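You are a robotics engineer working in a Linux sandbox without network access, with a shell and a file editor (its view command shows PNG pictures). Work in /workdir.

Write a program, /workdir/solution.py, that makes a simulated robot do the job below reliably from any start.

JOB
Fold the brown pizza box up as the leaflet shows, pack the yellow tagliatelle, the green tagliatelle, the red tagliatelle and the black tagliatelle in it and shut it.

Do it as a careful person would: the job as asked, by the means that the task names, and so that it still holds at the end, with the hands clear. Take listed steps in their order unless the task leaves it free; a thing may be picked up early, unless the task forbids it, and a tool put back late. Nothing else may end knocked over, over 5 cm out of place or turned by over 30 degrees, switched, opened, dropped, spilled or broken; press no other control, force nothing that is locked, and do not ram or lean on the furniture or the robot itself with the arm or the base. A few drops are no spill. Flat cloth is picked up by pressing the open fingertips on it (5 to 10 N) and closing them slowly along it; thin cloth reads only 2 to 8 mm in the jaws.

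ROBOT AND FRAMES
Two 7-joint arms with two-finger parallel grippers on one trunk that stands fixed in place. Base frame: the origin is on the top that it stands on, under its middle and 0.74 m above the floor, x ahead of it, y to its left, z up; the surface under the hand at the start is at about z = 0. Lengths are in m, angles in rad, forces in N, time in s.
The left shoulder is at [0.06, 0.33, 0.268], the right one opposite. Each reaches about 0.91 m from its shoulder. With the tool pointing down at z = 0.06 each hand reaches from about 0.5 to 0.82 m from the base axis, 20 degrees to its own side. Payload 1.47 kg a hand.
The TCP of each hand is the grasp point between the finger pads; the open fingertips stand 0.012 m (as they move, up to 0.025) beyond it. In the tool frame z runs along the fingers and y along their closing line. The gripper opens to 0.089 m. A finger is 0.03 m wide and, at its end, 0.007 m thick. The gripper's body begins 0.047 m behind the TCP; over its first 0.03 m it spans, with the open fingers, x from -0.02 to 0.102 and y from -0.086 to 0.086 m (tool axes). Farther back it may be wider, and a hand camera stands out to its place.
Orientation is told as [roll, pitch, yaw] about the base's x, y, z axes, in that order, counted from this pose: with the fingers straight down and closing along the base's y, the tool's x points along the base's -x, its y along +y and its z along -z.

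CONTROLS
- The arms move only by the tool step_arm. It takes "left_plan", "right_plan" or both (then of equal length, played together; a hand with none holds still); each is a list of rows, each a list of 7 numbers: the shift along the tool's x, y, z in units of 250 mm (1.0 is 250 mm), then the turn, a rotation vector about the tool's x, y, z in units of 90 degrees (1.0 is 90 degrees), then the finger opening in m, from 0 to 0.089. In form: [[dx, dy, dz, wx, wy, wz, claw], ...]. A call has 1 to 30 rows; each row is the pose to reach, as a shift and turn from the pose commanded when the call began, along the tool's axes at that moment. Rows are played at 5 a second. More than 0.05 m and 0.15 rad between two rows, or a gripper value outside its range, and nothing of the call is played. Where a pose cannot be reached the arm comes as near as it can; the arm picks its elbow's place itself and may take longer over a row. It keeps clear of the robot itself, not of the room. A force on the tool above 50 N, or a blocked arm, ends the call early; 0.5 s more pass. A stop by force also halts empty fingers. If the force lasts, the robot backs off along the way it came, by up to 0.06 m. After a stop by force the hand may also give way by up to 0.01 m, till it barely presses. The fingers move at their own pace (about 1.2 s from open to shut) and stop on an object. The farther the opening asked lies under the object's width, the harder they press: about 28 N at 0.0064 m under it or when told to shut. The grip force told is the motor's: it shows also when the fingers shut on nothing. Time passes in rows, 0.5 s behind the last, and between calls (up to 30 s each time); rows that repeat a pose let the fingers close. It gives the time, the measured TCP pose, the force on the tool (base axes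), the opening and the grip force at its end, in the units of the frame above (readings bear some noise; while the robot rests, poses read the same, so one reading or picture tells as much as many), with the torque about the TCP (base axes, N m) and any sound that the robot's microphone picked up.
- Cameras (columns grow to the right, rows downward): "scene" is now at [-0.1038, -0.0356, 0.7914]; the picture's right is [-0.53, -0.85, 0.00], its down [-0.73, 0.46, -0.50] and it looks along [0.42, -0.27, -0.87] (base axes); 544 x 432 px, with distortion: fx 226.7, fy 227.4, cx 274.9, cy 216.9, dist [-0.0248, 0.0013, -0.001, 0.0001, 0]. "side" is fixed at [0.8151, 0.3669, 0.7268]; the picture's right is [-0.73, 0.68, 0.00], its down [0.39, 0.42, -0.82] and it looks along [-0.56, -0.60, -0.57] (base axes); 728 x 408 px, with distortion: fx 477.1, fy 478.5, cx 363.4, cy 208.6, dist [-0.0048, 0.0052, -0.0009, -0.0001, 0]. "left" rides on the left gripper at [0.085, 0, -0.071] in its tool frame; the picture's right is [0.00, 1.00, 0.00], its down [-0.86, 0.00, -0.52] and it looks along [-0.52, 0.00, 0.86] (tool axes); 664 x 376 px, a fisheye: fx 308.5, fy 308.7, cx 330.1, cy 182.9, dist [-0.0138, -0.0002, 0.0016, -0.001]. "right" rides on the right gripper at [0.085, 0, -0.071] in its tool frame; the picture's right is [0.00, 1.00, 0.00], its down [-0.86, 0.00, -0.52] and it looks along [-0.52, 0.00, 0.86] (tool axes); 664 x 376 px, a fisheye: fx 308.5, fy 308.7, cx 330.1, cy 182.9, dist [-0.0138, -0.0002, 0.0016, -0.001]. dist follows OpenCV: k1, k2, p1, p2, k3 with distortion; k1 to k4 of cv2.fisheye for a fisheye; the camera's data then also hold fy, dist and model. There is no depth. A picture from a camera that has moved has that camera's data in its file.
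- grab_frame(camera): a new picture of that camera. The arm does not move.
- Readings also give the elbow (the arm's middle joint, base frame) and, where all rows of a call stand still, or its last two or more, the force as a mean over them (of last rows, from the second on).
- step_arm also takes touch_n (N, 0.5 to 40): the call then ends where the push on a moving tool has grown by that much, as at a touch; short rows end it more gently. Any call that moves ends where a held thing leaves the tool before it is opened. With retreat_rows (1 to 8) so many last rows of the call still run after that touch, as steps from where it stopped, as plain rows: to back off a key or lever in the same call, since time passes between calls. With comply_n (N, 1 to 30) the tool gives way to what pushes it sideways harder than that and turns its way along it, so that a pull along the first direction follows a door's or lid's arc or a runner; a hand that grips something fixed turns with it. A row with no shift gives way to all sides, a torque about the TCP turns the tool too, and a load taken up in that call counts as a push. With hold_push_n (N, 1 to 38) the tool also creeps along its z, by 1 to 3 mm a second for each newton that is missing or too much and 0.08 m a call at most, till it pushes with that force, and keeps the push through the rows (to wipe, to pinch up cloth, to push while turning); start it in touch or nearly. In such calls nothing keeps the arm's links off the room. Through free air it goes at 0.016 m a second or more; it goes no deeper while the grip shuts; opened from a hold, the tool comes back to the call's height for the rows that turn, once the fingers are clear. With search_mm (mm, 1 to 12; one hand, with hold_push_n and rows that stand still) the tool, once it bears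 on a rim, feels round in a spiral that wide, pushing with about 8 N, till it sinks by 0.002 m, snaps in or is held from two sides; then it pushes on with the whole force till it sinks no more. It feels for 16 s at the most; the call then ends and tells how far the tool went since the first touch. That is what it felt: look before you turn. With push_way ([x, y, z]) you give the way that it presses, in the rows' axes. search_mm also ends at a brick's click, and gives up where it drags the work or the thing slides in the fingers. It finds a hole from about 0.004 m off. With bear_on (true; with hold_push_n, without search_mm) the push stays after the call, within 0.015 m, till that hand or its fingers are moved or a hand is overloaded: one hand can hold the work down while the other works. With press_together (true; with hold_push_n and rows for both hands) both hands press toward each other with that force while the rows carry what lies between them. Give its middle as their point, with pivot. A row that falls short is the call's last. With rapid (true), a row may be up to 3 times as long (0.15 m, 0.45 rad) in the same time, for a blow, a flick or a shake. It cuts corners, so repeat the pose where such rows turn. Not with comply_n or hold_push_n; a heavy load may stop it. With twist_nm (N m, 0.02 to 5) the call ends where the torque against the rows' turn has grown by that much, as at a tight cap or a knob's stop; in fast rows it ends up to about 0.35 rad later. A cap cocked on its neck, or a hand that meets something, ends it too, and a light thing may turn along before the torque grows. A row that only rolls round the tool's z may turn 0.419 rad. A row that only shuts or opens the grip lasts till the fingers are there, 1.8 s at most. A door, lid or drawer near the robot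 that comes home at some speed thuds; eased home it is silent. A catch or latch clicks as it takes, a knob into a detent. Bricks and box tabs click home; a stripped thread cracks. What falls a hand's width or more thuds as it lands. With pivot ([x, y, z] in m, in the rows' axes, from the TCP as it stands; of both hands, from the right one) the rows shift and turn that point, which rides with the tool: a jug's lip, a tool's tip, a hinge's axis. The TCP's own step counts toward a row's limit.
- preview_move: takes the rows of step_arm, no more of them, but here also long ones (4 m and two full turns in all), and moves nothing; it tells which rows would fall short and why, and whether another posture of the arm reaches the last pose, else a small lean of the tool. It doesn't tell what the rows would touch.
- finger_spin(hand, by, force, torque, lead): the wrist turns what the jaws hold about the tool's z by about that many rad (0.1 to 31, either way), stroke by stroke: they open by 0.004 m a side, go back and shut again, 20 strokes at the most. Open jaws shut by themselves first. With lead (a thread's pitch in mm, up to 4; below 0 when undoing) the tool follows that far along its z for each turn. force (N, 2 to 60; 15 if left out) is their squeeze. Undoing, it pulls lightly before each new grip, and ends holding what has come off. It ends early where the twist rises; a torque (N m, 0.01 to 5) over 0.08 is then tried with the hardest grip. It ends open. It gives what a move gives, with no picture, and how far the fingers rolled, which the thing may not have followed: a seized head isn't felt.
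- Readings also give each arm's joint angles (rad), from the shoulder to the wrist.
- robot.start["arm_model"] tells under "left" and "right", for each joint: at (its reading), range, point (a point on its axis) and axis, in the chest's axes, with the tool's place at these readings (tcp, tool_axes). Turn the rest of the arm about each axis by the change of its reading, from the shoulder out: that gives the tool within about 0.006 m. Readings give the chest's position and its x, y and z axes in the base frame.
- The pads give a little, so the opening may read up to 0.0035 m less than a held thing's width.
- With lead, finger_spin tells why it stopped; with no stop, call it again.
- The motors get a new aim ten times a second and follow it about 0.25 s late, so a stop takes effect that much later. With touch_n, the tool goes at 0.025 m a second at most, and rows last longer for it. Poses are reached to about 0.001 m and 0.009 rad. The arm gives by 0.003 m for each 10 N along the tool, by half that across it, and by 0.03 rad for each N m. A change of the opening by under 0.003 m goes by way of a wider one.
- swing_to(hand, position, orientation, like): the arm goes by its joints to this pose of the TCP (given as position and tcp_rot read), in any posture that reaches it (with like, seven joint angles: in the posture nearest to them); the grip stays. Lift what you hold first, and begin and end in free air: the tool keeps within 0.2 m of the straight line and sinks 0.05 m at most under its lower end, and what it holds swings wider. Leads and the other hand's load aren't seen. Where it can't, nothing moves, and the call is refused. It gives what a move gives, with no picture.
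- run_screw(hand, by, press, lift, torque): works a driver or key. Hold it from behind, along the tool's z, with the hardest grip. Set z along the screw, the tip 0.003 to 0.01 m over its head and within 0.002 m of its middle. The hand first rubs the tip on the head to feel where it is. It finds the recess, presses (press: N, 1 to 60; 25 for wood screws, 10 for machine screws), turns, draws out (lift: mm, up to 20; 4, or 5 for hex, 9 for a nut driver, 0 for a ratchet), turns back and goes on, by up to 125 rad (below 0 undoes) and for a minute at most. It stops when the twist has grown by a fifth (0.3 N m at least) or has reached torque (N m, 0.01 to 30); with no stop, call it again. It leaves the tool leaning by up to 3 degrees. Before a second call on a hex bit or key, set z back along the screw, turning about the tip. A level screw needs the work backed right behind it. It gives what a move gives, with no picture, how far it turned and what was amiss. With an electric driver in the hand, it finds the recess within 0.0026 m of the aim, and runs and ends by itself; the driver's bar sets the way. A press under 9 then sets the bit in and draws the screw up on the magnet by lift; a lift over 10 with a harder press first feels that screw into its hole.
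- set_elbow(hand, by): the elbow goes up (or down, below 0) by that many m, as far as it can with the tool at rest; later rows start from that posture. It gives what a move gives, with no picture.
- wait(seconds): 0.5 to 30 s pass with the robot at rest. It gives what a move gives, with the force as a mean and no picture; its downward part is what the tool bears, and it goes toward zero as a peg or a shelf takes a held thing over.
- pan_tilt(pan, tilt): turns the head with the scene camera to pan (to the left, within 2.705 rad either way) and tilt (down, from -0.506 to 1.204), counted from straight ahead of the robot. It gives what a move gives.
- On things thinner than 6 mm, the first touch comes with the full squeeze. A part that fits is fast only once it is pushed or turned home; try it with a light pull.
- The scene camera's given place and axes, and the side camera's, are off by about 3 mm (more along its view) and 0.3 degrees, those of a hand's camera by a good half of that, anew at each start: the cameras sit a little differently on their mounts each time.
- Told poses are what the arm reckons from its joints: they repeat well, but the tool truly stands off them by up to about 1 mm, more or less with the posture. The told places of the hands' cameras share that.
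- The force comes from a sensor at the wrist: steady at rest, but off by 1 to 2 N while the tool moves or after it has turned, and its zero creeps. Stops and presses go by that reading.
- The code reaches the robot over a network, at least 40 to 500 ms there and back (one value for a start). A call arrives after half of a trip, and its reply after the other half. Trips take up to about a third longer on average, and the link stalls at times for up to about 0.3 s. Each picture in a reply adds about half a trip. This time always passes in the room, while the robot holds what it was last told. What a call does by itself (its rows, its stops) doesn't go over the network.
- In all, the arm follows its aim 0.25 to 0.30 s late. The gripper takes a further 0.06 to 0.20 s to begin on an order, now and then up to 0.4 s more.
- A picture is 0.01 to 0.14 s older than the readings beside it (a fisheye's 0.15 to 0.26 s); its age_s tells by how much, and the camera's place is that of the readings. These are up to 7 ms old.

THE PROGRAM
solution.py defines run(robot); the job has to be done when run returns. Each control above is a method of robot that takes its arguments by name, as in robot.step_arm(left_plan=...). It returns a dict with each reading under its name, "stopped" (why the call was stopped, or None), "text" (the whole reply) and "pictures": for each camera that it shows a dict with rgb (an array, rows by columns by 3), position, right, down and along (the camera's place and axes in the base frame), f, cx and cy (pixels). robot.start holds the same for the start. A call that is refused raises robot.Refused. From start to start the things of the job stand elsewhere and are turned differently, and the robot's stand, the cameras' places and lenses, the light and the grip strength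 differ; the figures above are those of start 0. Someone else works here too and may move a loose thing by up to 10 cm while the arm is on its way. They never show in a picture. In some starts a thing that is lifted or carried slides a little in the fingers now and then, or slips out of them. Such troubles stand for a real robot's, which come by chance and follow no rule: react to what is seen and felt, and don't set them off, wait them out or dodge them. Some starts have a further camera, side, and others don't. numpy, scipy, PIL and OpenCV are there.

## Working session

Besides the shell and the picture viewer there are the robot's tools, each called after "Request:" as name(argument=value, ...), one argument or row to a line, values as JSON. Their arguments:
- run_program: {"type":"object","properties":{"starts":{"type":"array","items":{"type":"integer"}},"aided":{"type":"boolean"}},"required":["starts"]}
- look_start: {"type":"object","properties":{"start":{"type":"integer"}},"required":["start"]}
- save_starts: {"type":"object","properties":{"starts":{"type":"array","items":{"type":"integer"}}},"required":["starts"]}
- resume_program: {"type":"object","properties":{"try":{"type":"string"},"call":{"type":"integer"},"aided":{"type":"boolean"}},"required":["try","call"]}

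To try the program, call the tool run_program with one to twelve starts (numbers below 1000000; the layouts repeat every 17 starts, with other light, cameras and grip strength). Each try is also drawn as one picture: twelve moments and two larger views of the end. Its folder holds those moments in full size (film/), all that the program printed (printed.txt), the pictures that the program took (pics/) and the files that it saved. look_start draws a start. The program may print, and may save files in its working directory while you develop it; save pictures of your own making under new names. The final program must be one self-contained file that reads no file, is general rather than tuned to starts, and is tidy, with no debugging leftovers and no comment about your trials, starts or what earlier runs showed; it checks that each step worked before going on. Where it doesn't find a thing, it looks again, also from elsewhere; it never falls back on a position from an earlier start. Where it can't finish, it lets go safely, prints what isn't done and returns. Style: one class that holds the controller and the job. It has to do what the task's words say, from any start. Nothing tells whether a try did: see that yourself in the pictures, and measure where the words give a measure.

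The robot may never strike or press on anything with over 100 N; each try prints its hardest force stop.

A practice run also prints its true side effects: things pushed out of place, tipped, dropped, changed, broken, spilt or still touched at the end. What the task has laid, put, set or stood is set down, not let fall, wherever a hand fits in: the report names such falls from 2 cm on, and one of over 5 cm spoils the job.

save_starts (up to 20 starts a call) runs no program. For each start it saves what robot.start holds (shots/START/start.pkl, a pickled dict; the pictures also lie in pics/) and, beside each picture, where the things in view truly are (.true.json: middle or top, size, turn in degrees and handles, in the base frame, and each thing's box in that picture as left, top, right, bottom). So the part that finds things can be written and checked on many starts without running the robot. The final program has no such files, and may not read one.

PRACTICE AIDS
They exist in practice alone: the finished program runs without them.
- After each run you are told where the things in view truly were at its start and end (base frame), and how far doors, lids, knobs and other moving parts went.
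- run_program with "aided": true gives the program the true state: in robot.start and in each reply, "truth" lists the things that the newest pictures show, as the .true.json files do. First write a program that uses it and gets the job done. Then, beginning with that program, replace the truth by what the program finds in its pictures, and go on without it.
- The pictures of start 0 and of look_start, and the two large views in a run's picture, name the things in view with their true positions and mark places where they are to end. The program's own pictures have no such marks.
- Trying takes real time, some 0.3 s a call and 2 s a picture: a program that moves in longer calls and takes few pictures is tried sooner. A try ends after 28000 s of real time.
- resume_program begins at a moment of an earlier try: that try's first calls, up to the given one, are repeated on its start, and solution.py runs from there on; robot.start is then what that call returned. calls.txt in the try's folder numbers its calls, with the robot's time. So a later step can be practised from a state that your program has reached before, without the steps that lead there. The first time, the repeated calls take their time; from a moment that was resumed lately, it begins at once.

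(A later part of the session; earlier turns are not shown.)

```bash
cd /workdir && cat src/c_core.py src/b_kin.py
```

```text
class PizzaBoxJob:
    """Drives both arms: looks, plans their postures, folds the box, packs it and shuts it."""

    def __init__(self, robot):
        self.robot = robot
        self.now = robot.start
        self.arms = {hand: read_arm(robot.start, hand) for hand in HANDS}
        self.aim = {hand: self.pose(hand) for hand in HANDS}
        self.vias, self.trail = {}, []
        self.shunned = [np.full(7, np.inf)]
        self.heard = ""
        self.place, self.leaflet, self.clutter, self.odds, self.room = HOME, None, None, None, None
        self.table = np.array([0, 0, 0, 1, self.arms["left"]["point"][0, 1] + 0.12])
        self.folds = dict.fromkeys(PANELS, 0.0)
        self.nests = {}
        self.tints = {}
        self.mounts, self.mount_doubt = np.zeros_like(MOUNT_DOUBT), np.diag(MOUNT_DOUBT ** 2)
        self.bent, self.touched = set(), set()
        self.done, self.tries = [], Counter()

    # ---- readings and plain moves ----

    def pose(self, hand):
        rot = Rotation.from_euler("xyz", self.now[hand + "_tcp_rot"]).as_matrix() @ TOOL_DOWN
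        return np.array(self.now[hand + "_position"]), rot, float(np.clip(self.now[hand + "_opening"], 0, WIDE))

    def tip(self, hand):
        p, rot, gap = self.pose(hand)
        return p + rot[:, 2] * fingertip(gap)

    def joints(self, hand):
        return np.array(self.now[hand + "_joint angles"])

    def force(self, hand):
        return np.array(self.now[hand + "_contact_force"])

    def try_move(self, hand, poses, step=0.04, turn_step=0.14, **options):
        """Plays a path of poses with one hand; tells whether it ran to its end."""
        path = between([self.aim[hand], *poses], step, turn_step)
        while path:
            p0, r0, _ = self.aim[hand]
            part = path[:30]
            rows = [[*(r0.T @ (p - p0) / 0.25).tolist(),
                     *(Rotation.from_matrix(r0.T @ rot).as_rotvec() / (np.pi / 2)).tolist(), float(gap)]
                    for p, rot, gap in part]
            self.now = self.robot.step_arm(**{hand + "_plan": rows}, **options)
            self.heard += self.now["text"]
            stopped = self.now["stopped"] or ""
            if not stopped and "out of reach" not in self.now["text"]:
                self.aim[hand] = part[-1]
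                path = path[30:]
                continue
            self.log("STOP", hand, stopped[:11] + stopped[28:90], [line[-40:] for line in self.now["text"].split("\n") if "reach" in line], "F", self.force(hand).round(), "at", self.tip(hand), "from", (1000 * (self.pose(hand)[0] - p0)).round(), "to", (1000 * (part[-1][0] - p0)).round(), stopped[8:22], when="as was asked" not in stopped)
            row = re.search(r"row (\d+)", stopped)
            row = min(int(row[1]), len(part)) if row else len(part)
            self.aim[hand] = (*self.pose(hand)[:2], part[row - 1][2])
            if "measured one" in stopped:
                self.aim[OTHER[hand]] = (*self.pose(OTHER[hand])[:2], self.aim[OTHER[hand]][2])
            if "left the tool" not in stopped:
                return False
            path = between([self.aim[hand], *path[row - 1:]], step * 1.01, turn_step * 1.01)
        return True

    def move(self, hand, poses, **options):
        if not self.try_move(hand, poses, **options):
            raise Hitch(f"the {hand} arm was stopped")

    def shift(self, hand, by, **options):
        self.move(hand, [(self.aim[hand][0] + by, *self.aim[hand][1:])], **options)

    def grip(self, hand, gap):
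        self.try_move(hand, [(*self.aim[hand][:2], gap)])

    def wait(self, seconds):
        self.now = self.robot.wait(seconds=seconds)

    def swing(self, hand, q, halvings=2):
        """Takes an arm to a posture by its joints; where the robot refuses that, in shorter stretches or by rows."""
        p, rot = forward(self.arms[hand], q)[:2]
        angles = Rotation.from_matrix(rot @ TOOL_DOWN).as_euler("xyz")
        try:
            self.now = self.robot.swing_to(hand=hand, position=p.tolist(), orientation=angles.tolist(), like=q.tolist())
        except self.robot.Refused as refusal:
            self.trace("REFUSED", hand, halvings, self.joints(hand), q, self.joints(OTHER[hand]), refusal)
            if halvings:
                return all(self.swing(hand, via, halvings - 1) for via in ((self.joints(hand) + q) / 2, q))
            self.log("BY ROWS", hand)
            poses = zip(*forward(self.arms[hand], np.linspace(self.joints(hand), q, 5)[1:])[:2])
            return (self.try_move(hand, [(*pose, self.aim[hand][2]) for pose in poses], step=0.025)
                    and np.abs(self.joints(hand) - q).max() < 0.4)
        self.aim[hand] = (*(self.pose(hand)[:2] if self.now["stopped"] else (p, rot)), self.aim[hand][2])
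        self.log("SWING", hand, self.now["stopped"], self.joints(hand) - q, self.force(hand), when=self.now["stopped"] or np.abs(self.joints(hand) - q).max() > 0.15)
        return not self.now["stopped"] and np.abs(self.joints(hand) - q).max() < 0.4

    def retreat(self):
        """Sets down or lets go of what the hands hold, and takes them up out of the box."""
        for hand in HANDS:
            if self.holds_nest(hand):
                fall = self.tip(hand)[2]
                self.try_move(hand, [raised(self.aim[hand], -fall)], step=0.01, touch_n=4)
            if self.now[hand + "_grasp_force"] > 2 and self.now[hand + "_opening"] > 0.002:
                self.grip(hand, min(self.now[hand + "_opening"] + 0.015, WIDE))
            rise = 0.11 - self.tip(hand)[2]
            if rise > 0.01:
                self.try_move(hand, [raised(self.aim[hand], 0.01), raised(self.aim[hand], rise)], step=0.02)
        self.back_out()

    # ---- keeping clear ----

    def fixed_parts(self):
        """The camera mast and the arms' columns, as capsules."""
        return TRUNK + [(arm["point"][0] * [1, 1, 0], arm["point"][0], 0.07) for arm in self.arms.values()]

    def fixed_distance(self, points):
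        return np.min([capsule_distance(points, a, b) - radius for a, b, radius in self.fixed_parts()], 0)

    def wall_distance(self, points):
        """The distance to the wall at the table's left end."""
        return self.table[4] + 0.02 - seen_from(self.table, points)[..., 1]

    def table_margin(self, points):
        """How far inside the table's edges some points lie."""
        return (self.table[3:] - np.abs(seen_from(self.table, points)[..., :2])).min(-1)

    def map_room(self):
        """Charts the distance to what the arms must not touch; till the leaflet is found, that is all that is low."""
        points = MAP[::2, ::2, None] + np.arange(42)[:, None] * 2 * CELL * Z
        things = points[..., 2] - HEADROOM if self.leaflet is None else leaflet_distance(self.leaflet, points)
        self.room, self.vias = np.min([self.fixed_distance(points), self.wall_distance(points), things], 0), {}

    def room_gap(self, points, radii):
        """The gap from each set of balls to the leaflet, the wall, the camera mast and the arms' columns."""
        return (sample(self.room, points, 2 * CELL) - radii).min(-1)

    def balls(self, hand, q, gap):
        p, rot, links, _ = forward(self.arms[hand], q)
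        return np.concatenate([links, hand_balls(p, rot, gap)], -2)

    def arm_gap(self, hand, balls):
        """The gap from an arm to the room and to its own upper parts."""
        radii = self.arms[hand]["radius"]
        gap = self.room_gap(balls[..., 4:, :], radii[4:])
        gap = np.minimum(gap, (self.wall_distance(balls[..., 2:4, :]) - radii[2:4]).min(-1))
        inner = np.linalg.norm(balls[..., :5, None, :] - balls[..., None, 13:, :], axis=-1)
        return np.minimum(gap, (inner - radii[:5, None] - radii[13:]).min((-1, -2)) - 0.012)

    def joint_room(self, hand, q):
        low, high = self.arms[hand]["range"].T
        shunned = np.abs(q[..., None, :] - self.shunned).max(-1).min(-1) < 0.25
        return np.minimum(q - low, high - q).min(-1) * ~shunned

    def postures(self, hand, strokes, keep=40, handicap=0.0):
        """The best ways for an arm to play any one of several paths, each with the balls that it sweeps."""
        arm = self.arms[hand]
        keys = np.unique(np.linspace(0, len(strokes[0]) - 1, 8).round().astype(int))
        p, rot, gap = (np.array([[stroke[k][i] for k in keys] for stroke in strokes]) for i in range(3))
        handicap = np.broadcast_to(handicap, len(strokes))
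        able = np.flatnonzero(self.room_gap(hand_balls(p, rot, gap), HAND_RADII).min(1) > 0)
        q = backward(arm, p[able, 0, None], rot[able, 0, None], np.linspace(-2.85, 2.85, 20))
        which = np.broadcast_to(able[:, None], q.shape[:-1]).ravel()
        q = q.reshape(-1, 7)
        good = (self.joint_room(hand, q) > 0.1) & (np.abs(q[:, 1]) < 1.25) & (np.abs(q[:, 2]) < 1.9)
        which, q = which[good], q[good]
        if not len(which):
            return []
        oddness = (0.15 * np.abs(q - self.joints(hand)).max(1) + 1.2 * (np.cos(q[:, 4]) < 0) + 0.15 * q[:, 2] ** 2
                   + handicap[which])
        order = fairly_ranked(oddness + 0.3 * np.abs(np.sin(q[:, 4])), which)[:max(500, 4 * keep)]
        which, oddness, path = which[order], oddness[order], [q[order]]
        for k in range(1, len(keys)):
            path.append(follow(arm, path[-1], p[which, k], rot[which, k]))
        path = np.stack(path, 1)
        tcp, axes, links, _ = forward(arm, path)
        balls = np.concatenate([links, hand_balls(tcp, axes, gap[which])], -2)
        clear, room = self.arm_gap(hand, balls).min(1), self.joint_room(hand, path).min(1)
        good = (clear > 0) & (room > 0.08) & (np.linalg.norm(tcp - p[which], axis=-1).max(1) < 0.002)
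        straight_wrist = np.maximum(0, 0.3 - np.abs(path[:, :, 5]).min(1)) + 0.3 * (np.ptp(np.sign(path[:, :, 5]), axis=1) > 0)
        cost = (oddness + crowding(clear) + 4 * np.maximum(0, 0.25 - room) + 2.5 * straight_wrist
                + 0.15 * np.abs(np.diff(path, axis=1)).max(2).sum(1) + 0.3 * np.abs(np.sin(path[:, :, 4])).mean(1))
        order = np.flatnonzero(good)[fairly_ranked(cost[good], which[good])][:keep]
        return [Way(cost[k], which[k], path[k, 0], balls[k].reshape(-1, 3)) for k in order]

    def pair_gaps(self, hand, balls, other_balls):
        """The gaps between each set of balls that one arm sweeps and each that the other one sweeps."""
        a, b = np.array(balls), np.array(other_balls)
        return gaps_between(a, np.resize(self.arms[hand]["berth"], a.shape[1]),
                            b, np.resize(self.arms[OTHER[hand]]["berth"], b.shape[1]))

    def posture_gap(self, hand, q, other):
        """The gap from an arm in each posture q to everything, while the other arm stands at other."""
        balls, radii = self.balls(hand, q, self.aim[hand][2]), self.arms[hand]["radius"]
        apart = self.pair_gaps(hand, balls.reshape(-1, len(radii), 3), [self.balls(OTHER[hand], other, self.aim[OTHER[hand]][2])])
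        gap = np.minimum(self.arm_gap(hand, balls), box_gap(self.place, self.folds, balls, radii, 0.03) - 0.005)
        return np.minimum(gap, apart.reshape(gap.shape))

    def can_swing(self, hand, start, end, other, margin=0.015):
        """Tells for pairs of postures whether the joints may go straight from one to the other."""
        start, end = np.broadcast_arrays(np.atleast_2d(start), np.atleast_2d(end))
        share = np.linspace(0, 1, 16)
        q = start[:, None] + (end - start)[:, None] * share[:, None]
        gap, tcp = self.posture_gap(hand, q, other), forward(self.arms[hand], q)[0]
        allowed = np.minimum(gap[:, :1] + 0.1 * share, gap[:, -1:] + 0.1 * (1 - share)) - 0.002
        stray = np.linalg.norm(tcp - tcp[:, :1] - (tcp[:, -1:] - tcp[:, :1]) * share[:, None], axis=-1).max(1)
        sink = np.minimum(tcp[:, 0, 2], tcp[:, -1, 2]) - tcp[..., 2].min(1)
        return (stray < 0.18) & (sink < 0.04) & (gap >= np.minimum(allowed, margin)).all(1)

    def via_postures(self, hand):
        """Postures in free air that a swing may pass through, the most natural ones first."""
        if hand not in self.vias:
            shoulder, rng = self.arms[hand]["point"][0], np.random.default_rng(1)
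            inward, strokes = -np.sign(shoulder[1]), []
            for _ in range(110):
                reach, bearing = rng.uniform(0.22, 0.45), inward * rng.uniform(-0.7, 1.3)
                point = shoulder * [1, 1, 0] + [reach * np.cos(bearing), reach * np.sin(bearing), rng.uniform(0.14, 0.38)]
                strokes.append([(point, turn(Z, rng.uniform(-np.pi, np.pi)) @ TOOL_DOWN, WIDE)])
            q = np.array([way.posture for way in self.postures(hand, strokes, keep=10000)])
            q = q[self.arm_gap(hand, self.balls(hand, q, WIDE)) > 0.025]
            oddness = np.abs(q[:, 2]) + np.abs(q[:, 4])
            chosen, apart = [], np.full(len(q), 10.0)
            for _ in range(120):
                chosen.append(np.argmax(apart / (1 + oddness)))
                apart = np.minimum(apart, np.linalg.norm(q - q[chosen[-1]], axis=1))
            self.vias[hand] = q[chosen]
        return self.vias[hand]

    def escapes(self, hand, q):
        """Postures into which an arm comes from q by taking its tool up and away from its own column."""
        arm = self.arms[hand]
        p, rot = forward(arm, q)[:2]
        radial = (p - arm["point"][0]) * [1, 1, 0]
        up, out, swivel = np.array(list(itertools.product((0.08, 0.2), (0, 0.12), (-0.9, -0.4, 0, 0.4, 0.9)))).T
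        q = np.tile(q, (len(up), 1))
        for share in (0.5, 1):
            spin = turn(Z, share * swivel)
            q = follow(arm, q, p - radial + apply(spin, radial + share * out[:, None] * unit(radial)) + share * up[:, None] * Z,
                       spin @ rot)
        return q

    def route(self, hand, start, end, other, rounds):
        """The postures to swing through from start to end, or None: grows a tree from either end."""
        if np.abs(end - start).max() < 0.01:
            return []
        if self.posture_gap(hand, end, other) < -0.001:
            return None
        if self.can_swing(hand, start, end, other)[0]:
            return [end]
        rng, trees, tried = np.random.default_rng(2), [[[start]], [[end]]], set()
        for attempt in range(rounds + 1):
            for tree in trees:
                tips = np.array([branch[-1] for branch in tree])
                if attempt == 0:
                    q = self.escapes(hand, tips[0])
                else:
                    roots = rng.integers(len(tips), size=80 * (attempt > 1))
                    q = np.vstack([self.via_postures(hand)[attempt % 2::2], tips[roots] + rng.normal(0, 0.35, (len(roots), 7))])
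                q = q[(self.joint_room(hand, q) > 0.1) & (self.posture_gap(hand, q, other) > 0.015)]
                apart = np.abs(q[:, None] - tips).max(2)
                q, apart = q[apart.min(1) > 0], apart[apart.min(1) > 0]
                if len(q):
                    good = self.can_swing(hand, tips[apart.argmin(1)], q, other)
                    tree += [tree[k] + [node] for k, node in zip(apart.argmin(1)[good], q[good])]
            tips = [np.array([branch[-1] for branch in tree]) for tree in trees]
            effort = [np.array([swing_time(branch) for branch in tree]) for tree in trees]
            apart = np.abs(tips[0][:, None] - tips[1]).max(2)
            total = effort[0][:, None] + effort[1] + 2 * apart + (apart > 0)
            pairs = [pair for pair in zip(*np.unravel_index(np.argsort(total, None), total.shape)) if pair not in tried][:100]
            tried.update(pairs)
            if pairs:
                a, b = np.transpose(pairs)
                for k in np.flatnonzero(self.can_swing(hand, tips[0][a], tips[1][b], other))[:1]:
                    return self.shortened(hand, trees[0][a[k]] + trees[1][b[k]][::-1], other)
        return None

    def shortened(self, hand, path, other):
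        out, at = [], 0
        while at < len(path) - 1:
            good = self.can_swing(hand, path[at], path[at + 1:], other)
            good[0] = True
            at += 1 + np.flatnonzero(good)[-1]
            out.append(path[at])
        return out

    def waiting_postures(self, hand, swept):
        """Postures, handiest first, in which an arm is clear of the balls that the other one sweeps."""
        q = np.vstack([self.joints(hand), self.via_postures(hand)])
        balls, radii = self.balls(hand, q, self.aim[hand][2]), self.arms[hand]["radius"]
        gap = self.pair_gaps(hand, balls, [swept])[:, 0]
        gap[1:] = np.minimum(gap[1:], box_gap(self.place, self.folds, balls[1:], radii))
        cost = np.abs(q - q[0]).max(1) - 12 * np.minimum(gap, 0.15)
        cost[1:] += 2 + np.abs(q[1:, 2]) + np.abs(q[1:, 4])
        return q[gap > 0.02][np.argsort(cost[gap > 0.02])]

    def schedule(self, goals):
        """An order of swings that takes the arms to their goal postures, or None."""
        start = {hand: self.joints(hand) for hand in HANDS}
        direct = [[(hand, goals[hand]), (OTHER[hand], goals[OTHER[hand]])] for hand in HANDS]
        aside = {}
        for hand in HANDS:
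            sweep = np.linspace(start[OTHER[hand]], goals[OTHER[hand]], 6)
            aside[hand] = self.waiting_postures(hand, self.balls(OTHER[hand], sweep, WIDE).reshape(-1, 3))[:3]
        one_aside = [[(hand, aside[hand][k]), *order] for k in range(3) for hand, order in zip(HANDS[::-1], direct)
                     if k < len(aside[hand])]
        both_aside = [[first[0], second[0], *order] for first, second in itertools.permutations(one_aside[:2])
                      for order in direct]
        for orders, rounds in ((direct, 1), (one_aside[:2], 1), (one_aside[2:], 1), (direct, 4), (one_aside[:2], 4),
                               (both_aside, 4)):
            found = [swings for swings in (self.swings_for(order, start, rounds) for order in orders) if swings is not None]
            if found:
                return min(found, key=lambda swings: sum(
                    swing_time([start[hand]] + [q for h, q in swings if h == hand]) for hand in HANDS))
        return None

    def swings_for(self, order, start, rounds):
        at, swings = dict(start), []
        for hand, q in order:
            route = self.route(hand, at[hand], q, at[OTHER[hand]], rounds)
            if route is None:
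                return None
            swings += [(hand, via) for via in route]
            at[hand] = q
        return swings

    def arrange(self, goals, gaps, swings=None):
        """Swings the arms to their goal postures and sets their openings; tells whether that worked."""
        for hand, gap in gaps.items():
            if gap < self.aim[hand][2] - 0.003:
                self.grip(hand, gap)
        swings = self.schedule(goals) if swings is None else swings
        self.log("NO ROUTE", when=swings is None)
        if swings is None:
            return False
        self.trail = []
        for hand, q in swings:
            self.trail.append((hand, self.joints(hand)))
            if not self.swing(hand, q):
                self.shunned += [q, goals[hand]]
                return False
        self.trail += goals.items()
        for hand, gap in gaps.items():
            if gap > self.aim[hand][2] + 0.003:
                self.grip(hand, gap)
        return True

    def back_out(self):
        """If the arms stand close together, takes them back through the postures by which they came."""
        while self.trail and self.pair_gaps("left", *([self.balls(hand, self.joints(hand), WIDE)] for hand in HANDS)) < 0.04:
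            hand, q = self.trail.pop()
            if not (self.can_swing(hand, self.joints(hand), q, self.joints(OTHER[hand]), 0.0)[0] and self.swing(hand, q)):
                return

    def solo_plans(self, strokes, hands=HANDS, handicap=0.0):
        """Plans, best first, to play one of the strokes with one hand while the other one keeps out of the way."""
        plans = []
        for hand in hands:
            for way in self.postures(hand, strokes, 6, handicap):
                for rest in self.waiting_postures(OTHER[hand], way.balls)[:1]:
                    shift = np.abs(rest - self.joints(OTHER[hand])).max()
                    plans.append(Plan(way.cost + 0.15 * shift + 0.2 * (shift > 0), hand, way.stroke,
                                      {hand: way.posture, OTHER[hand]: rest}))
        return self.varied(plans)

    def task_plans(self, place, task):
        """Plans, best first, to do a task on the box at a place."""
        def there(paths):
            return [[placed(place, pose) for pose in path] for path in paths]

        strokes, holds, plans = there(task.strokes), there(task.holds), []
        if not holds:
            return self.solo_plans(strokes, task.hands, task.handicap[:, 0])
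        sweep = self.sweep_cost(place, task)
        overhang = 50.0 * (self.table_margin(np.array([hold[1][0] + 0.024 * hold[1][1][:, 2] for hold in holds])) < 0.015)
        for hand in task.hands if sweep < np.inf else ():
            ways = self.postures(hand, strokes, 24, task.handicap.min(1))
            props = self.postures(OTHER[hand], holds, 240 // len(holds[0]), overhang) if ways else []
            if not props:
                continue
            gaps = self.pair_gaps(hand, [way.balls for way in ways], [way.balls for way in props])
            cost = (task.handicap - task.handicap.min(1, keepdims=True))[np.ix_([w.stroke for w in ways], [w.stroke for w in props])]
            cost += np.add.outer([way.cost for way in ways], [way.cost for way in props]) + sweep
            cost = np.where((gaps > 0) & (cost < 50), cost + crowding(gaps), np.inf)
            pairs = {*enumerate(cost.argmin(1)), *zip(cost.argmin(0), itertools.count())}
            plans += [Plan(cost[i, j], hand, ways[i].stroke, {hand: ways[i].posture, OTHER[hand]: props[j].posture},
                           props[j].stroke) for i, j in pairs if cost[i, j] < np.inf]
        return self.varied(plans)

    def varied(self, plans, count=5):
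        """The best few plans that differ in the arms' postures."""
        chosen = []
        for plan in sorted(plans, key=lambda plan: plan.cost):
            if len(chosen) < count and all(max(np.abs(plan.goals[hand] - other.goals[hand]).max() for hand in HANDS) > 0.7
                                           for other in chosen):
                chosen.append(plan)
        return chosen

    def routable(self, plans, limit=np.inf):
        """The plans from the first one on that costs less than the limit and whose postures the arms can get to."""
        for k, plan in enumerate(plans[:3]):
            if plan.cost < limit and self.schedule(plan.goals) is not None:
                return plans[k:]
        return []


def read_arm(start, hand):
    """An arm's joint axes at its first posture, and balls that cover its links."""
    model, chest = start["arm_model"][hand], np.array(start["chest position"])
    point, axis = np.array(model["point"]) + chest, unit(model["axis"])
    shoulder, upper, elbow, wrist = point[0], point[2], point[3], point[4]
    forearm = wrist + axis[4] * dot(elbow - wrist, axis[4])
    flange = point[6] + axis[6] * dot(wrist - point[6], axis[6])
    balls = [(0, shoulder + s * 0.045 * axis[1], 0.055) for s in (1, -1)]
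    balls += [(2, shoulder + (upper - shoulder) * s, 0.064) for s in (0.3, 0.5, 0.7, 0.9)]
    balls += [(3, elbow + s * 0.04 * axis[3], 0.056) for s in (1, -1)]
    balls += [(3, forearm + (wrist - forearm) * s, 0.055) for s in (0.1, 0.28, 0.46, 0.64, 0.82)]
    balls += [(4, wrist + s * 0.035 * axis[5], 0.046) for s in (1, -1)] + [(5, flange, 0.048)]
    u, _, v = np.linalg.svd(np.array(model["tool_axes"]).T)
    link, centre, radius = (np.array(column) for column in zip(*balls))
    limits = np.array(model["range"])
    limits[3, 1] = min(limits[3, 1], ELBOW_LIMIT)
    return {"at": np.array(model["at"]), "range": limits, "point": point, "axis": axis,
            "tcp": np.array(model["tcp"]) + chest, "rot": u @ v, "link": link, "centre": centre,
            "radius": np.r_[radius, HAND_RADII], "berth": np.r_[radius + 0.035 * (link < 3), HAND_RADII]}


def forward(arm, q):
    """The TCP, the tool's axes, the links' balls and the Jacobian at joint angles q."""
    rot, shift, balls, axes, points = np.eye(3), np.zeros(3), [], [], []
    for j in range(7):
        step = turn(arm["axis"][j], q[..., j] - arm["at"][j])
        shift = shift + apply(rot, arm["point"][j] - step @ arm["point"][j])
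        rot = rot @ step
        axes.append(rot @ arm["axis"][j])
        points.append(rot @ arm["point"][j] + shift)
        balls.append(arm["centre"][arm["link"] == j] @ inverse(rot) + shift[..., None, :])
    tcp, axes = rot @ arm["tcp"] + shift, np.stack(axes, -2)
    lever = np.cross(axes, tcp[..., None, :] - np.stack(points, -2))
    return tcp, rot @ arm["rot"], np.concatenate(balls, -2), inverse(np.concatenate([lever, axes], -1))


def backward(arm, p, rot, last):
    """The four postures that reach a pose with the last joint at a given angle (nan where there is none)."""
    a, shoulder, elbow, wrist = arm["axis"], arm["point"][0], arm["point"][3], arm["point"][4]
    r7 = rot @ arm["rot"].T
    r6 = r7 @ turn(a[6], arm["at"][6] - last)
    reach = p + r7 @ (arm["point"][6] - arm["tcp"]) + r6 @ (wrist - arm["point"][6]) - shoulder
    fore, upper = wrist - elbow, elbow - shoulder
    d4 = turns_meeting(a[3], fore, upper, (dot(reach, reach) - fore @ fore - upper @ upper) / 2)[0]
    r4 = turn(a[3], d4)
    aimed = turn(unit(unit(reach) + unit(upper + r4 @ fore)), np.pi)
    r3 = turn(unit(reach), turns_meeting(unit(reach), aimed @ r4 @ a[4], r6 @ a[5], 0.0)) @ aimed
    d2 = turns_meeting(a[1], a[2], a[0], (r3 @ a[2]) @ a[0])
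    r2 = turn(a[1], d2)
    d1 = angle_about(a[0], r2 @ a[2], r3 @ a[2])
    d3 = angle_about(a[2], a[1], inverse(turn(a[0], d1) @ r2) @ r3 @ a[1])
    rest = inverse(r3 @ r4) @ r6
    d5, d6 = angle_about(a[4], a[5], rest @ a[5]), -angle_about(a[5], a[4], inverse(rest) @ a[4])
    q = np.stack(np.broadcast_arrays(d1, d2, d3, d4, d5, d6, last - arm["at"][6]), -1) + arm["at"]
    middle = arm["range"].mean(1)
    return (wrap(q - middle) + middle).reshape(4, *q.shape[2:])


def follow(arm, q, p, rot):
    """The posture in which the arm arrives at a nearby pose, moving its joints as little as it can."""
    for _ in range(3):
        tcp, now, _, jacobian = forward(arm, q)
        error = np.concatenate([p - tcp, Rotation.from_matrix(rot @ inverse(now)).as_rotvec()], -1)
        square = jacobian @ inverse(jacobian) + 1e-5 * np.eye(6)
        q = q + np.clip(apply(inverse(jacobian), np.linalg.solve(square, error[..., None])[..., 0]), -0.6, 0.6)
    return q


def gaps_between(a, a_radii, b, b_radii):
    """The least gap between each set of balls in a (n, balls, 3) and each in b (m, balls, 3)."""
    flat_a, flat_b = a.reshape(-1, 3).astype("f4"), b.reshape(-1, 3).astype("f4")
    square = dot(flat_a, flat_a)[:, None] + dot(flat_b, flat_b) - 2 * flat_a @ flat_b.T
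    gap = np.sqrt(np.maximum(square, 0)).reshape(len(a), -1, len(b), b.shape[1]) - b_radii.astype("f4")
    return (gap.min(3) - a_radii[:, None]).min(1)


def swing_time(path):
    return sum(1 + np.abs(b - a).max() for a, b in zip(path, path[1:]))
```

```bash
cd /workdir && cat src/d_place.py src/g_run.py; sed -n 248,262p src/e_act.py; cat dev/x0.py dev/mk.sh dev/x11.py dev/rs.py
```

```text
    # ---- finding room for the box ----

    def sweep_cost(self, places, task):
        """The cost of the card's passing near the room, and of the fingers' passing near loose things."""
        places = np.asarray(places)
        rot, shift = inverse(turn(Z, places[..., 2])), places[..., None, :] * [1, 1, 0]
        gap = self.room_gap(task.sweep @ rot + shift, 0.0)
        tips = np.array([stroke[1][0] for stroke in task.strokes[::3]])
        loose = sample(self.clutter, tips @ rot + shift).min(-1) - 0.015
        return np.where(gap > 0.002, 0.4 * crowding(gap) + 0.5 * crowding(np.maximum(loose, -0.01)), np.inf)

    def rough_costs(self, places, task):
        """A quick estimate of what a task costs at each of many places."""
        def reach(paths):
            spine = np.array([[[p + rot[:, 2] * depth for depth in (0.01, -0.08, -0.27)]
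                               for p, rot, _ in (path[k] for k in np.linspace(1, len(path) - 1, 4).astype(int))]
                              for path in paths])
            spine = spine[np.unique((spine[:, :, 2] / 0.05).round().reshape(len(spine), -1), axis=0, return_index=True)[1]]
            spine = spine[::len(spine) // 16 + 1]
            points = (spine.reshape(-1, 3) @ inverse(turn(Z, places[:, 2])) + places[:, None] * [1, 1, 0]).reshape(-1, *spine.shape)
            gap = self.room_gap(points, np.array([0.02, 0.055, 0.06])).min(2)
            costs = {}
            for hand, arm in self.arms.items():
                way = points[..., 2, :2] - arm["point"][0, :2]
                stretch = np.interp(np.linalg.norm(way, axis=-1), [0.13, 0.19, 0.27, 0.34, 0.6, 0.66, 0.72],
                                    [6, 1.4, 0.9, 0.2, 0.3, 1, 6])
                cost = stretch.max(2) + crowding(gap) + 3 * (gap < 0)
                costs[hand] = cost.min(1), points[np.arange(len(places)), cost.argmin(1), :, 2, 1].mean(1)
            return costs

        work = reach(task.strokes)
        if not task.holds:
            return np.min([work[hand][0] + crowding(self.shoulder_gap(OTHER[hand], places)) for hand in task.hands], 0)
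        hold, totals = reach(task.holds), []
        for hand, leftward in zip(HANDS, (1, -1)):
            crossing = np.maximum(0, 0.08 - leftward * (work[hand][1] - hold[OTHER[hand]][1]))
            totals.append(work[hand][0] + hold[OTHER[hand]][0] + 6 * crossing)
        return np.minimum(*totals) + self.sweep_cost(places, task)

    def shoulder_gap(self, hand, places):
        """The room that one arm's shoulder leaves the other hand over the box."""
        return np.linalg.norm(places[:, :2] - self.arms[hand]["point"][0, :2], axis=1) - 0.22

    def chart(self, turns, squeeze):
        """A grid of places for the box (yaw, x, y), and for each how much the card there is in something's way.

        The card may brush what is in its way by as much as the squeeze.
        """
        loose = np.min([self.clutter, leaflet_distance(self.leaflet, MAP), self.wall_distance(MAP)], 0) + squeeze
        inside, fixed = self.table_margin(MAP), self.fixed_distance(MAP + 0.02 * Z) + squeeze
        ears = [name for name in PANELS if "ear" in name and self.folds[name] < 0]
        states = [{**self.folds, **dict.fromkeys(ears, splay)} for splay in EAR_SPLAY]
        nuisance = (loose < 0.002) + 0.015 * (fixed < 0) + 0.003 * (inside < 0)
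        offset = ((self.place[:2] - MAP[0, 0, :2]) / CELL).round().astype(int) % 2
        cells = np.s_[offset[0]::2, offset[1]::2]
        places, hits, gaps = [], [], []
        for yaw in self.place[2] + 2 * np.pi * np.arange(turns) / turns:
            whole, standing = np.zeros((2, 81, 81), np.uint8)
            for outline in (outline for folds in states for outline in outlines((0, 0, yaw), folds).values()):
                for shape in (whole, standing)[:1 + (outline[:, 2].max() > 0.015)]:
                    cv2.fillPoly(shape, [(16 * (outline[:, 1::-1] / CELL + 40)).round().astype(np.int32)], 1, shift=4)
            gap = cv2.erode(loose.astype("f4"), whole - cv2.erode(whole, None))
            gaps.append(np.minimum(gap, cv2.erode(fixed.astype("f4"), standing) - 0.006 if standing.any() else 1)[cells])
            hits.append((cv2.filter2D(nuisance, -1, whole.astype(float)) + 5 * (inside < 0.07))[cells])
            places.append(MAP[cells] + yaw * Z)
        gaps, start = np.array(gaps), np.linalg.norm(places[0][..., :2] - self.place[:2], axis=-1).argmin()
        blocked = gaps < min(0.001, gaps.flat[start] - 0.001)
        return np.array(places), np.maximum(hits, 0) + 1.5 * np.clip(1 - gaps / 0.02, 0, 2) ** 2 + 200 * blocked

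    def slide_paths(self, places, hits):
        """The effort of sliding the box to each charted place, and a function that gives the path to one."""
        node = np.arange(hits.size).reshape(hits.shape)
        start = np.linalg.norm(places[0, ..., :2] - self.place[:2], axis=-1).argmin()
        toll = np.maximum(hits - hits.flat[start], 0)
        pairs = [(node[:, :-1], node[:, 1:], 0.02), (node[:, :, :-1], node[:, :, 1:], 0.02), (node, np.roll(node, 1, 0), 0.035)]
        a, b, length = (np.concatenate([np.broadcast_to(pair[k], pair[0].shape).ravel() for pair in pairs]) for k in range(3))
        graph = sparse.csr_matrix((length * (1 + 3 * (toll.flat[a] + toll.flat[b])), (a, b)), (hits.size,) * 2)
        effort, before = sparse.csgraph.dijkstra(graph, False, start, True)

        def straightened(cells):
            line = np.linspace(cells[0], cells[-1], len(cells))
            tolls = [ndimage.map_coordinates(toll, path.T, order=1, mode="grid-wrap").sum() for path in (line, cells)]
            if len(cells) < 3 or tolls[0] < 1.2 * tolls[1] + 0.5:
                return [cells[-1]]
            return straightened(cells[:len(cells) // 2 + 1]) + straightened(cells[len(cells) // 2:])

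        def path_to(goal):
            nodes = [goal]
            while nodes[-1] != start:
                nodes.append(before[nodes[-1]])
            cells = np.array(np.unravel_index(nodes[::-1], hits.shape), float).T
            cells[:, 0] = np.unwrap(cells[:, 0], period=len(hits))
            corners = np.array(straightened(cells))
            steps = [2 * CELL, 2 * CELL, 2 * np.pi / len(hits)]
            return np.vstack([self.place, places[0, 0, 0] + corners[:, [1, 2, 0]] * steps])

        return effort, path_to

    def better_path(self, tasks, later, cost_here, turning, squeeze):
        """A path to a place where one of the tasks is easier than here, or None. Later tasks count a little."""
        places, hits = self.chart(36 if turning else 1, squeeze)
        effort, path_to = self.slide_paths(places, hits)
        places, extra = places.reshape(-1, 3), (1.2 if turning else 4) * effort + 0.5 * hits.ravel()
        near = np.flatnonzero(extra < extra.min() + 3)
        near = np.r_[effort.argmin(), np.random.default_rng(len(self.heard)).permutation(near)[:4000]]
        rough = np.array([self.rough_costs(places[near], task) for task in tasks])
        rest = np.minimum(rough, 4)
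        extra = extra[near] + 0.5 * (rest.sum(0) - rest.min(0)) / max(len(tasks) - 1, 1) ** 0.5
        extra += sum(0.3 * np.minimum(self.rough_costs(places[near], task), 4) / len(later) ** 0.5 for task in later)
        score, found = rough.min(0) + extra, []
        for attempt in range(30):
            k = score.argmin()
            if score[k] == np.inf or attempt >= 8 and len(found) >= 4:
                break
            task = tasks[rough[:, k].argmin()]
            plans = self.task_plans(places[near[k]], task) if k else []
            self.trace("candidate", places[near[k]] * [1, 1, 57.3], rough[:, k], extra[k], plans[0].cost if plans else None)
            if plans:
                found.append((plans[0].cost + extra[k], near[k], plans))
            apart = places[near] - places[near[k]]
            apart = np.hypot(np.linalg.norm(apart[:, :2], axis=1), 0.2 * wrap(apart[:, 2]))
            score += 0.6 * np.exp(-(apart / 0.06) ** 2)
            score[k] = np.inf
        here, goal = self.place, None
        for cost, node, plans in sorted(found, key=lambda entry: entry[0])[:4]:
            self.place = places[node]
            if cost < cost_here + extra[0] - 0.7 and self.routable(plans, plans[0].cost + 0.5):
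                goal = node
                break
        self.place = here
        return None if goal is None else path_to(goal)

    def make_room(self, names, later):
        """Moves the box till one of the named steps can be done well; gives that step, its task and its plans."""
        for attempt in range(8):
            tasks = [self.task(name, self.folds) for name in names]
            cost, choice = np.inf, None
            for k in np.argsort([self.rough_costs(self.place[None], task)[0] for task in tasks])[:2]:
                plans = self.routable(self.task_plans(self.place, tasks[k]), cost)
                if plans:
                    cost, choice = plans[0].cost, (names[k], tasks[k], plans)
            self.trace("here", choice and choice[0], round(cost, 2))
            if cost < EASY + 0.4 * attempt + 0.8 * (not self.walls() or "lid" in names):
                break
            folds = {**self.folds, **{key: angle for name in names for key, angle in RESTS.get(name, {}).items()}}
            if not self.move_box(tasks, [self.task(name, folds) for name in later], cost):
                break
            self.look("moved")
            choice = None
        if choice is None:
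            raise Hitch("there is no room to work on the box")
        return choice

    def move_box(self, tasks, later, cost_here):
        """Slides or drags the box toward a better place; the worse it stands, the more ways are tried."""
        ways = list(itertools.product(SQUEEZES, (True, False) if self.walls() else (False,)))
        ways = [way for way in ways if way[1] or not self.packed()]
        for squeeze, turning in ways if cost_here > HARD else ways[:1]:
            path = self.better_path(tasks, later, cost_here, turning, squeeze)
            if path is not None and (self.slide if turning else self.drag)(path):
                return True
        return False

    def walls(self):
        """Where the box can be taken hold of: points on its standing walls, each with the way outward."""
        grips = []
        for name, offsets in (("right side", (-0.05, 0, 0.05)), ("left side", (-0.05, 0, 0.05)), ("front wall", (0,)),
                              ("right lid wing", (0,)), ("left lid wing", (0,))):
            if self.folds[name] > 70 and ("lid" not in name or self.folds["back wall"] < 5):
                _, crease, out, _ = PANELS[name]
                point = crease - 0.0033 * out * (name == "front wall")
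                grips += [(point * [1, 1, 0] + offset * np.cross(Z, out), out) for offset in offsets]
        return grips

    def slide(self, path):
        """Takes the box by one of its standing walls and slides it as far along a path as one grip allows."""
        along = np.r_[0, np.cumsum(np.linalg.norm(np.diff(path, axis=0) * [1, 1, 0.2], axis=1))]
        depth, gap = (0.036, 0.03) if self.folds["back wall"] > 5 else (0.02, 0.044)
        grips = [(tip_pose(point + (depth + 0.015 * abs(np.sin(tilt))) * Z, upright(sign * out) @ turn(Y, tilt), 0.0), tilt)
                 for (point, out), sign, tilt in itertools.product(self.walls(), (1, -1), (0, -0.35, 0.35))]
        for share, limit in ((1, 2.2), (0.65, 2.5), (0.4, 3), (1, 5), (0.2, np.inf)):
            marks = np.linspace(0, share * along[-1], int(share * along[-1] / 0.015) + 2)
            places = np.transpose([np.interp(marks, along, column) for column in path.T])
            keys = places[np.linspace(0, len(places) - 1, 6).round().astype(int)]
            strokes = [[raised(placed(keys[0], (*shut[:2], gap)), 0.075), *(placed(key, shut) for key in keys),
                        raised(placed(keys[-1], (*shut[:2], gap)), 0.075)] for shut, _ in grips]
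            room = np.array([box_gap(HOME, self.folds, hand_balls(*shut[:2], gap)[4:], HAND_RADII[4:]) for shut, _ in grips])
            handicap = np.abs([tilt for _, tilt in grips]) - 100 * np.minimum(room + 0.005, 0)
            for plan in self.solo_plans(strokes, HANDS, handicap)[:3]:
                if plan.cost < limit and self.arrange(plan.goals, {plan.hand: gap}):
                    self.trace("slide", round(plan.cost, 2), plan.hand, share, places[-1] * [1, 1, 57.3], len(path) - 1)
                    if self.stayed("slide"):
                        self.pull(plan.hand, grips[plan.stroke][0], gap, places)
                    return True
        return False

    def pull(self, hand, shut, gap, places):
        self.move(hand, [placed(self.place, (*shut[:2], gap))], step=0.025)
        self.grip(hand, 0.0)
        if self.now[hand + "_opening"] < 0.0008:
            raise Hitch("the fingers missed the wall")
        error, fading = self.place - places[0], np.linspace(1, 0, len(places))[:, None]
        self.move(hand, [placed(place, shut) for place in (places + error * fading)[1:]], step=0.02, turn_step=0.1)
        for colour in self.packed():
            self.nests[colour] = standing(seen_from(self.place, self.nests[colour]), places[-1])
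        self.place = places[-1].copy()
        self.grip(hand, gap)
        self.shift(hand, 0.075 * Z)

    def drag(self, path):
        """Presses the fingertips on the box's base and draws it along the first leg of a path."""
        way = (next((place for place in path if np.linalg.norm(place - path[0]) > 0.025), path[-1]) - path[0]) * [1, 1, 0]
        way *= min(1, 0.13 / np.linalg.norm(way))
        stride = way * DRAG_SLIP + 0.008 * unit(way)
        points = [(0, 0), (0, 0.06), (0, 0.12), (0, 0.2)] if self.folds["back wall"] < 5 else [(0, 0)]
        holds = self.hold_strokes(points, -Y, self.folds, leans=(0,), sides=(-0.3, 0, 0.3))
        strokes = [[placed(self.place + share * stride, pose) for share, pose in ((0, over), (0, touch), (1, touch), (1, over))]
                   for over, touch in holds]
        for plan in self.solo_plans(strokes, HANDS, [3 * abs(touch[0][1] - 0.06) for _, touch in holds])[:4]:
            if self.arrange(plan.goals, {plan.hand: 0.0}):
                self.trace("drag", round(plan.cost, 2), plan.hand, (self.place + way) * [1, 1, 57.3])
                if self.stayed("drag"):
                    self.press(plan.hand, holds[plan.stroke], -9 * Z)
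                    self.shift(plan.hand, stride, step=0.006)
                    self.place = self.place + way
                    self.shift(plan.hand, 0.012 * Z, step=0.006)
                    self.shift(plan.hand, 0.085 * Z)
                return True
        return False

    def stayed(self, tag):
        """Looks once more from where the hands hover; tells whether the box is still where it was planned for."""
        before = self.place.copy()
        self.look("before " + tag)
        return np.linalg.norm((self.place - before) * [1, 1, 0.3]) < 0.015

    # ---- the job ----

    def is_folded(self, name):
        if name == "back wall":
            return outlines(HOME, self.folds)["lid"][:, 2].max() > LID_CLEAR
        return all(self.folds[key] > angle - SLACK[key.split()[-1]] for key, angle in RESTS[name].items())

    def took(self, name):
        """Looks whether a step has taken, and more thoroughly if it seems not to or if it is the last one."""
        self.look("after")
        if name == "lid" or not self.is_folded(name):
            self.inspect()
        if not self.is_folded(name):
            return False
        self.folds.update(RESTS[name])
        self.touched = set()
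        return True

    def fold(self, names, later):
        """Does the steps of one stage, the handiest first, and does again those that didn't take."""
        for _ in range(len(names) + 6):
            if "lid" in names and not self.is_folded("back wall"):
                self.done.remove("back wall")
                self.fold(("back wall",), names)
            try:
                name, task, plans = self.make_room([name for name in names if name not in self.done], later)
                if self.do_step(name, task, plans) and self.took(name):
                    self.done.append(name)
            except Hitch as hitch:
                self.log("HITCH", hitch)
                self.retreat()
                self.inspect()
            if set(names) <= set(self.done):
                return
        raise Hitch("could not fold the " + " and the ".join(name for name in names if name not in self.done))

    def pack(self, colour):
        """Sets a nest down in the box; one that fell or that lies badly is taken up again."""
        if colour not in self.nests:
            self.seek_nest(colour, self.views("scene"))
        for _ in range(8):
            try:
                self.make_room([colour], STAGES[-1])
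                self.put(colour, *self.pick(colour))
                set_down = True
            except Hitch as hitch:
                self.log("HITCH", hitch)
                self.retreat()
                set_down = False
            self.seek_nest(colour, self.look("packed"))
            if set_down and np.abs(seen_from(self.place, self.nests[colour])).max() < 0.055:
                self.done.append(colour)
                return
        raise Hitch(f"could not pack the {colour} tagliatelle")

    def run(self):
        try:
            self.survey()
            for names, later in zip(STAGES[:-1], STAGES[1:]):
                self.fold(names, later)
            for colour in NEST_SPOTS:
                self.pack(colour)
            self.fold(STAGES[-1], ())
            print("The box is folded, packed and shut.")
        except Hitch as hitch:
            self.retreat()
            print(f"Not finished: {hitch}.")
    def roll_task(self, name, folds):
        strokes, hover = [], 0.14 if self.tries[name] else 0.09
        for sign, tilt in ROLL_GRIPS:
            curl, catch, tuck, lean = self.roll_paths(sign, tilt)
            start = self.edge_stroke(FRONT_EDGE, -Y, ("pad", -sign, 0), [(FRONT_FLAP + 0.008, z) for z in (hover, 0)])
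            strokes.append([*start, curl[5], catch[-1], tuck[-1], lean[0], lean[-1], raised(lean[-1], 0.08)])
        holds = self.hold_strokes([(x, 0.072) for x in (-0.02, 0, 0.02)], FRONT_EDGE, folds, sides=(0, -0.3, 0.3))
        handicap = np.add.outer([2 * abs(tilt) for _, tilt in ROLL_GRIPS], [abs(touch[1][0, 2]) for _, touch in holds])
        return strokes, holds, -7 * Y - (HOLD_FORCE if self.lies_flat(name) else 24) * Z, handicap

    def roll_front(self, name, plan, _):
        hand, (sign, tilt) = plan.hand, ROLL_GRIPS[plan.stroke]
        option, (curl, catch, tuck, lean) = (FRONT_EDGE, -Y, ("pad", -sign, 0)), self.roll_paths(sign, tilt)
        if self.lies_flat(name):
            self.pry(name, hand, option, FRONT_FLAP)
def run(robot):
    j=(Aided if type(robot).__name__=='Fake' else Seeing)(robot); j.run(); print('real',round(time.time()-j.t0),'sim',round(j.now['clock']))
    if getattr(j,'errs',None): print('rms',np.sqrt((np.array(j.errs)**2).mean(0)))
#!/bin/bash
cd /workdir; cat src/*.py dev/model.py dev/aid.py $1 > solution.py; python -c "import ast;ast.parse(open('solution.py').read())"
def here_step(j,name,hand,stroke):
    task=j.task(name,j.folds); o=OTHER[hand]; p,R,_=j.pose(o)
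    k=min(range(len(task.holds)),key=lambda k:np.linalg.norm(placed(j.place,task.holds[k][0])[0]-p)+np.abs(placed(j.place,task.holds[k][0])[1]-R).sum())
    j.press(o,task.holds[k],task.push); j.touched=set(RESTS[name]); j.bent|=j.touched; j.tries[name]+=1
    return Plan(0,hand,stroke,None,k),task
def run(robot):
    j=resumed(robot,False); name=NAME; plan,task=here_step(j,name,HAND,STROKE)
    j.peek=lambda tag,cam:(j.snap((cam,)),print(tag,j.changes(),j.force(cam).round(),j.now[cam+'_opening']))
    play=j.play
    def slow(hand,poses,**o):
        if o.get('turn_step')==0.1 and o['step']==0.015:
            for a,b in ((0,99),):
                if poses[a:b]: play(hand,poses[a:b],**o); j.peek(str(b),hand)
        elif o.get('step')==0.005:
            for a,b in ((0,1),(1,2),(2,3),(3,4),(4,5),(5,99)): play(hand,poses[a:b],**o); j.peek('t'+str(b),hand)
        else: play(hand,poses,**o)
    j.play=slow; j.roll_front(name,plan,task)
"""python dev/rs.py run time xfile: resume build at the STEP logged at that time; prints the call number."""
import sys,re,pickle,glob,subprocess
run,t=sys.argv[1],sys.argv[2]
line=[l for l in open('/workdir/runs/%s/trace.txt'%run) if l.startswith(t+' STEP')][0]; m=re.search(r'STEP ([a-z ]+) [\d.]+ (left|right) (\d+)',line)
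for f in sorted(glob.glob('/workdir/runs/%s/look*.pkl'%run)):
    d=pickle.load(open(f,'rb'))
    if d['tag']=='before '+m[1] and abs(d['now']['clock']-int(t))<1.5: break
calls=[l.split() for l in open('/workdir/runs/%s/calls.txt'%run) if l[0].isdigit()]
call=[c[0] for c in calls if c[3] in('step_arm','swing_to','wait') and float(c[1])<=d['now']['clock']+0.06][-1]
open('/tmp/x.py','w').write('NAME,HAND,STROKE=%r,%r,%s\n'%m.groups()+open(sys.argv[3]).read())
subprocess.run(['python','/workdir/dev/res.py',run,f[-7:-4],'/tmp/x.py']); print('call',call,line.strip())
```

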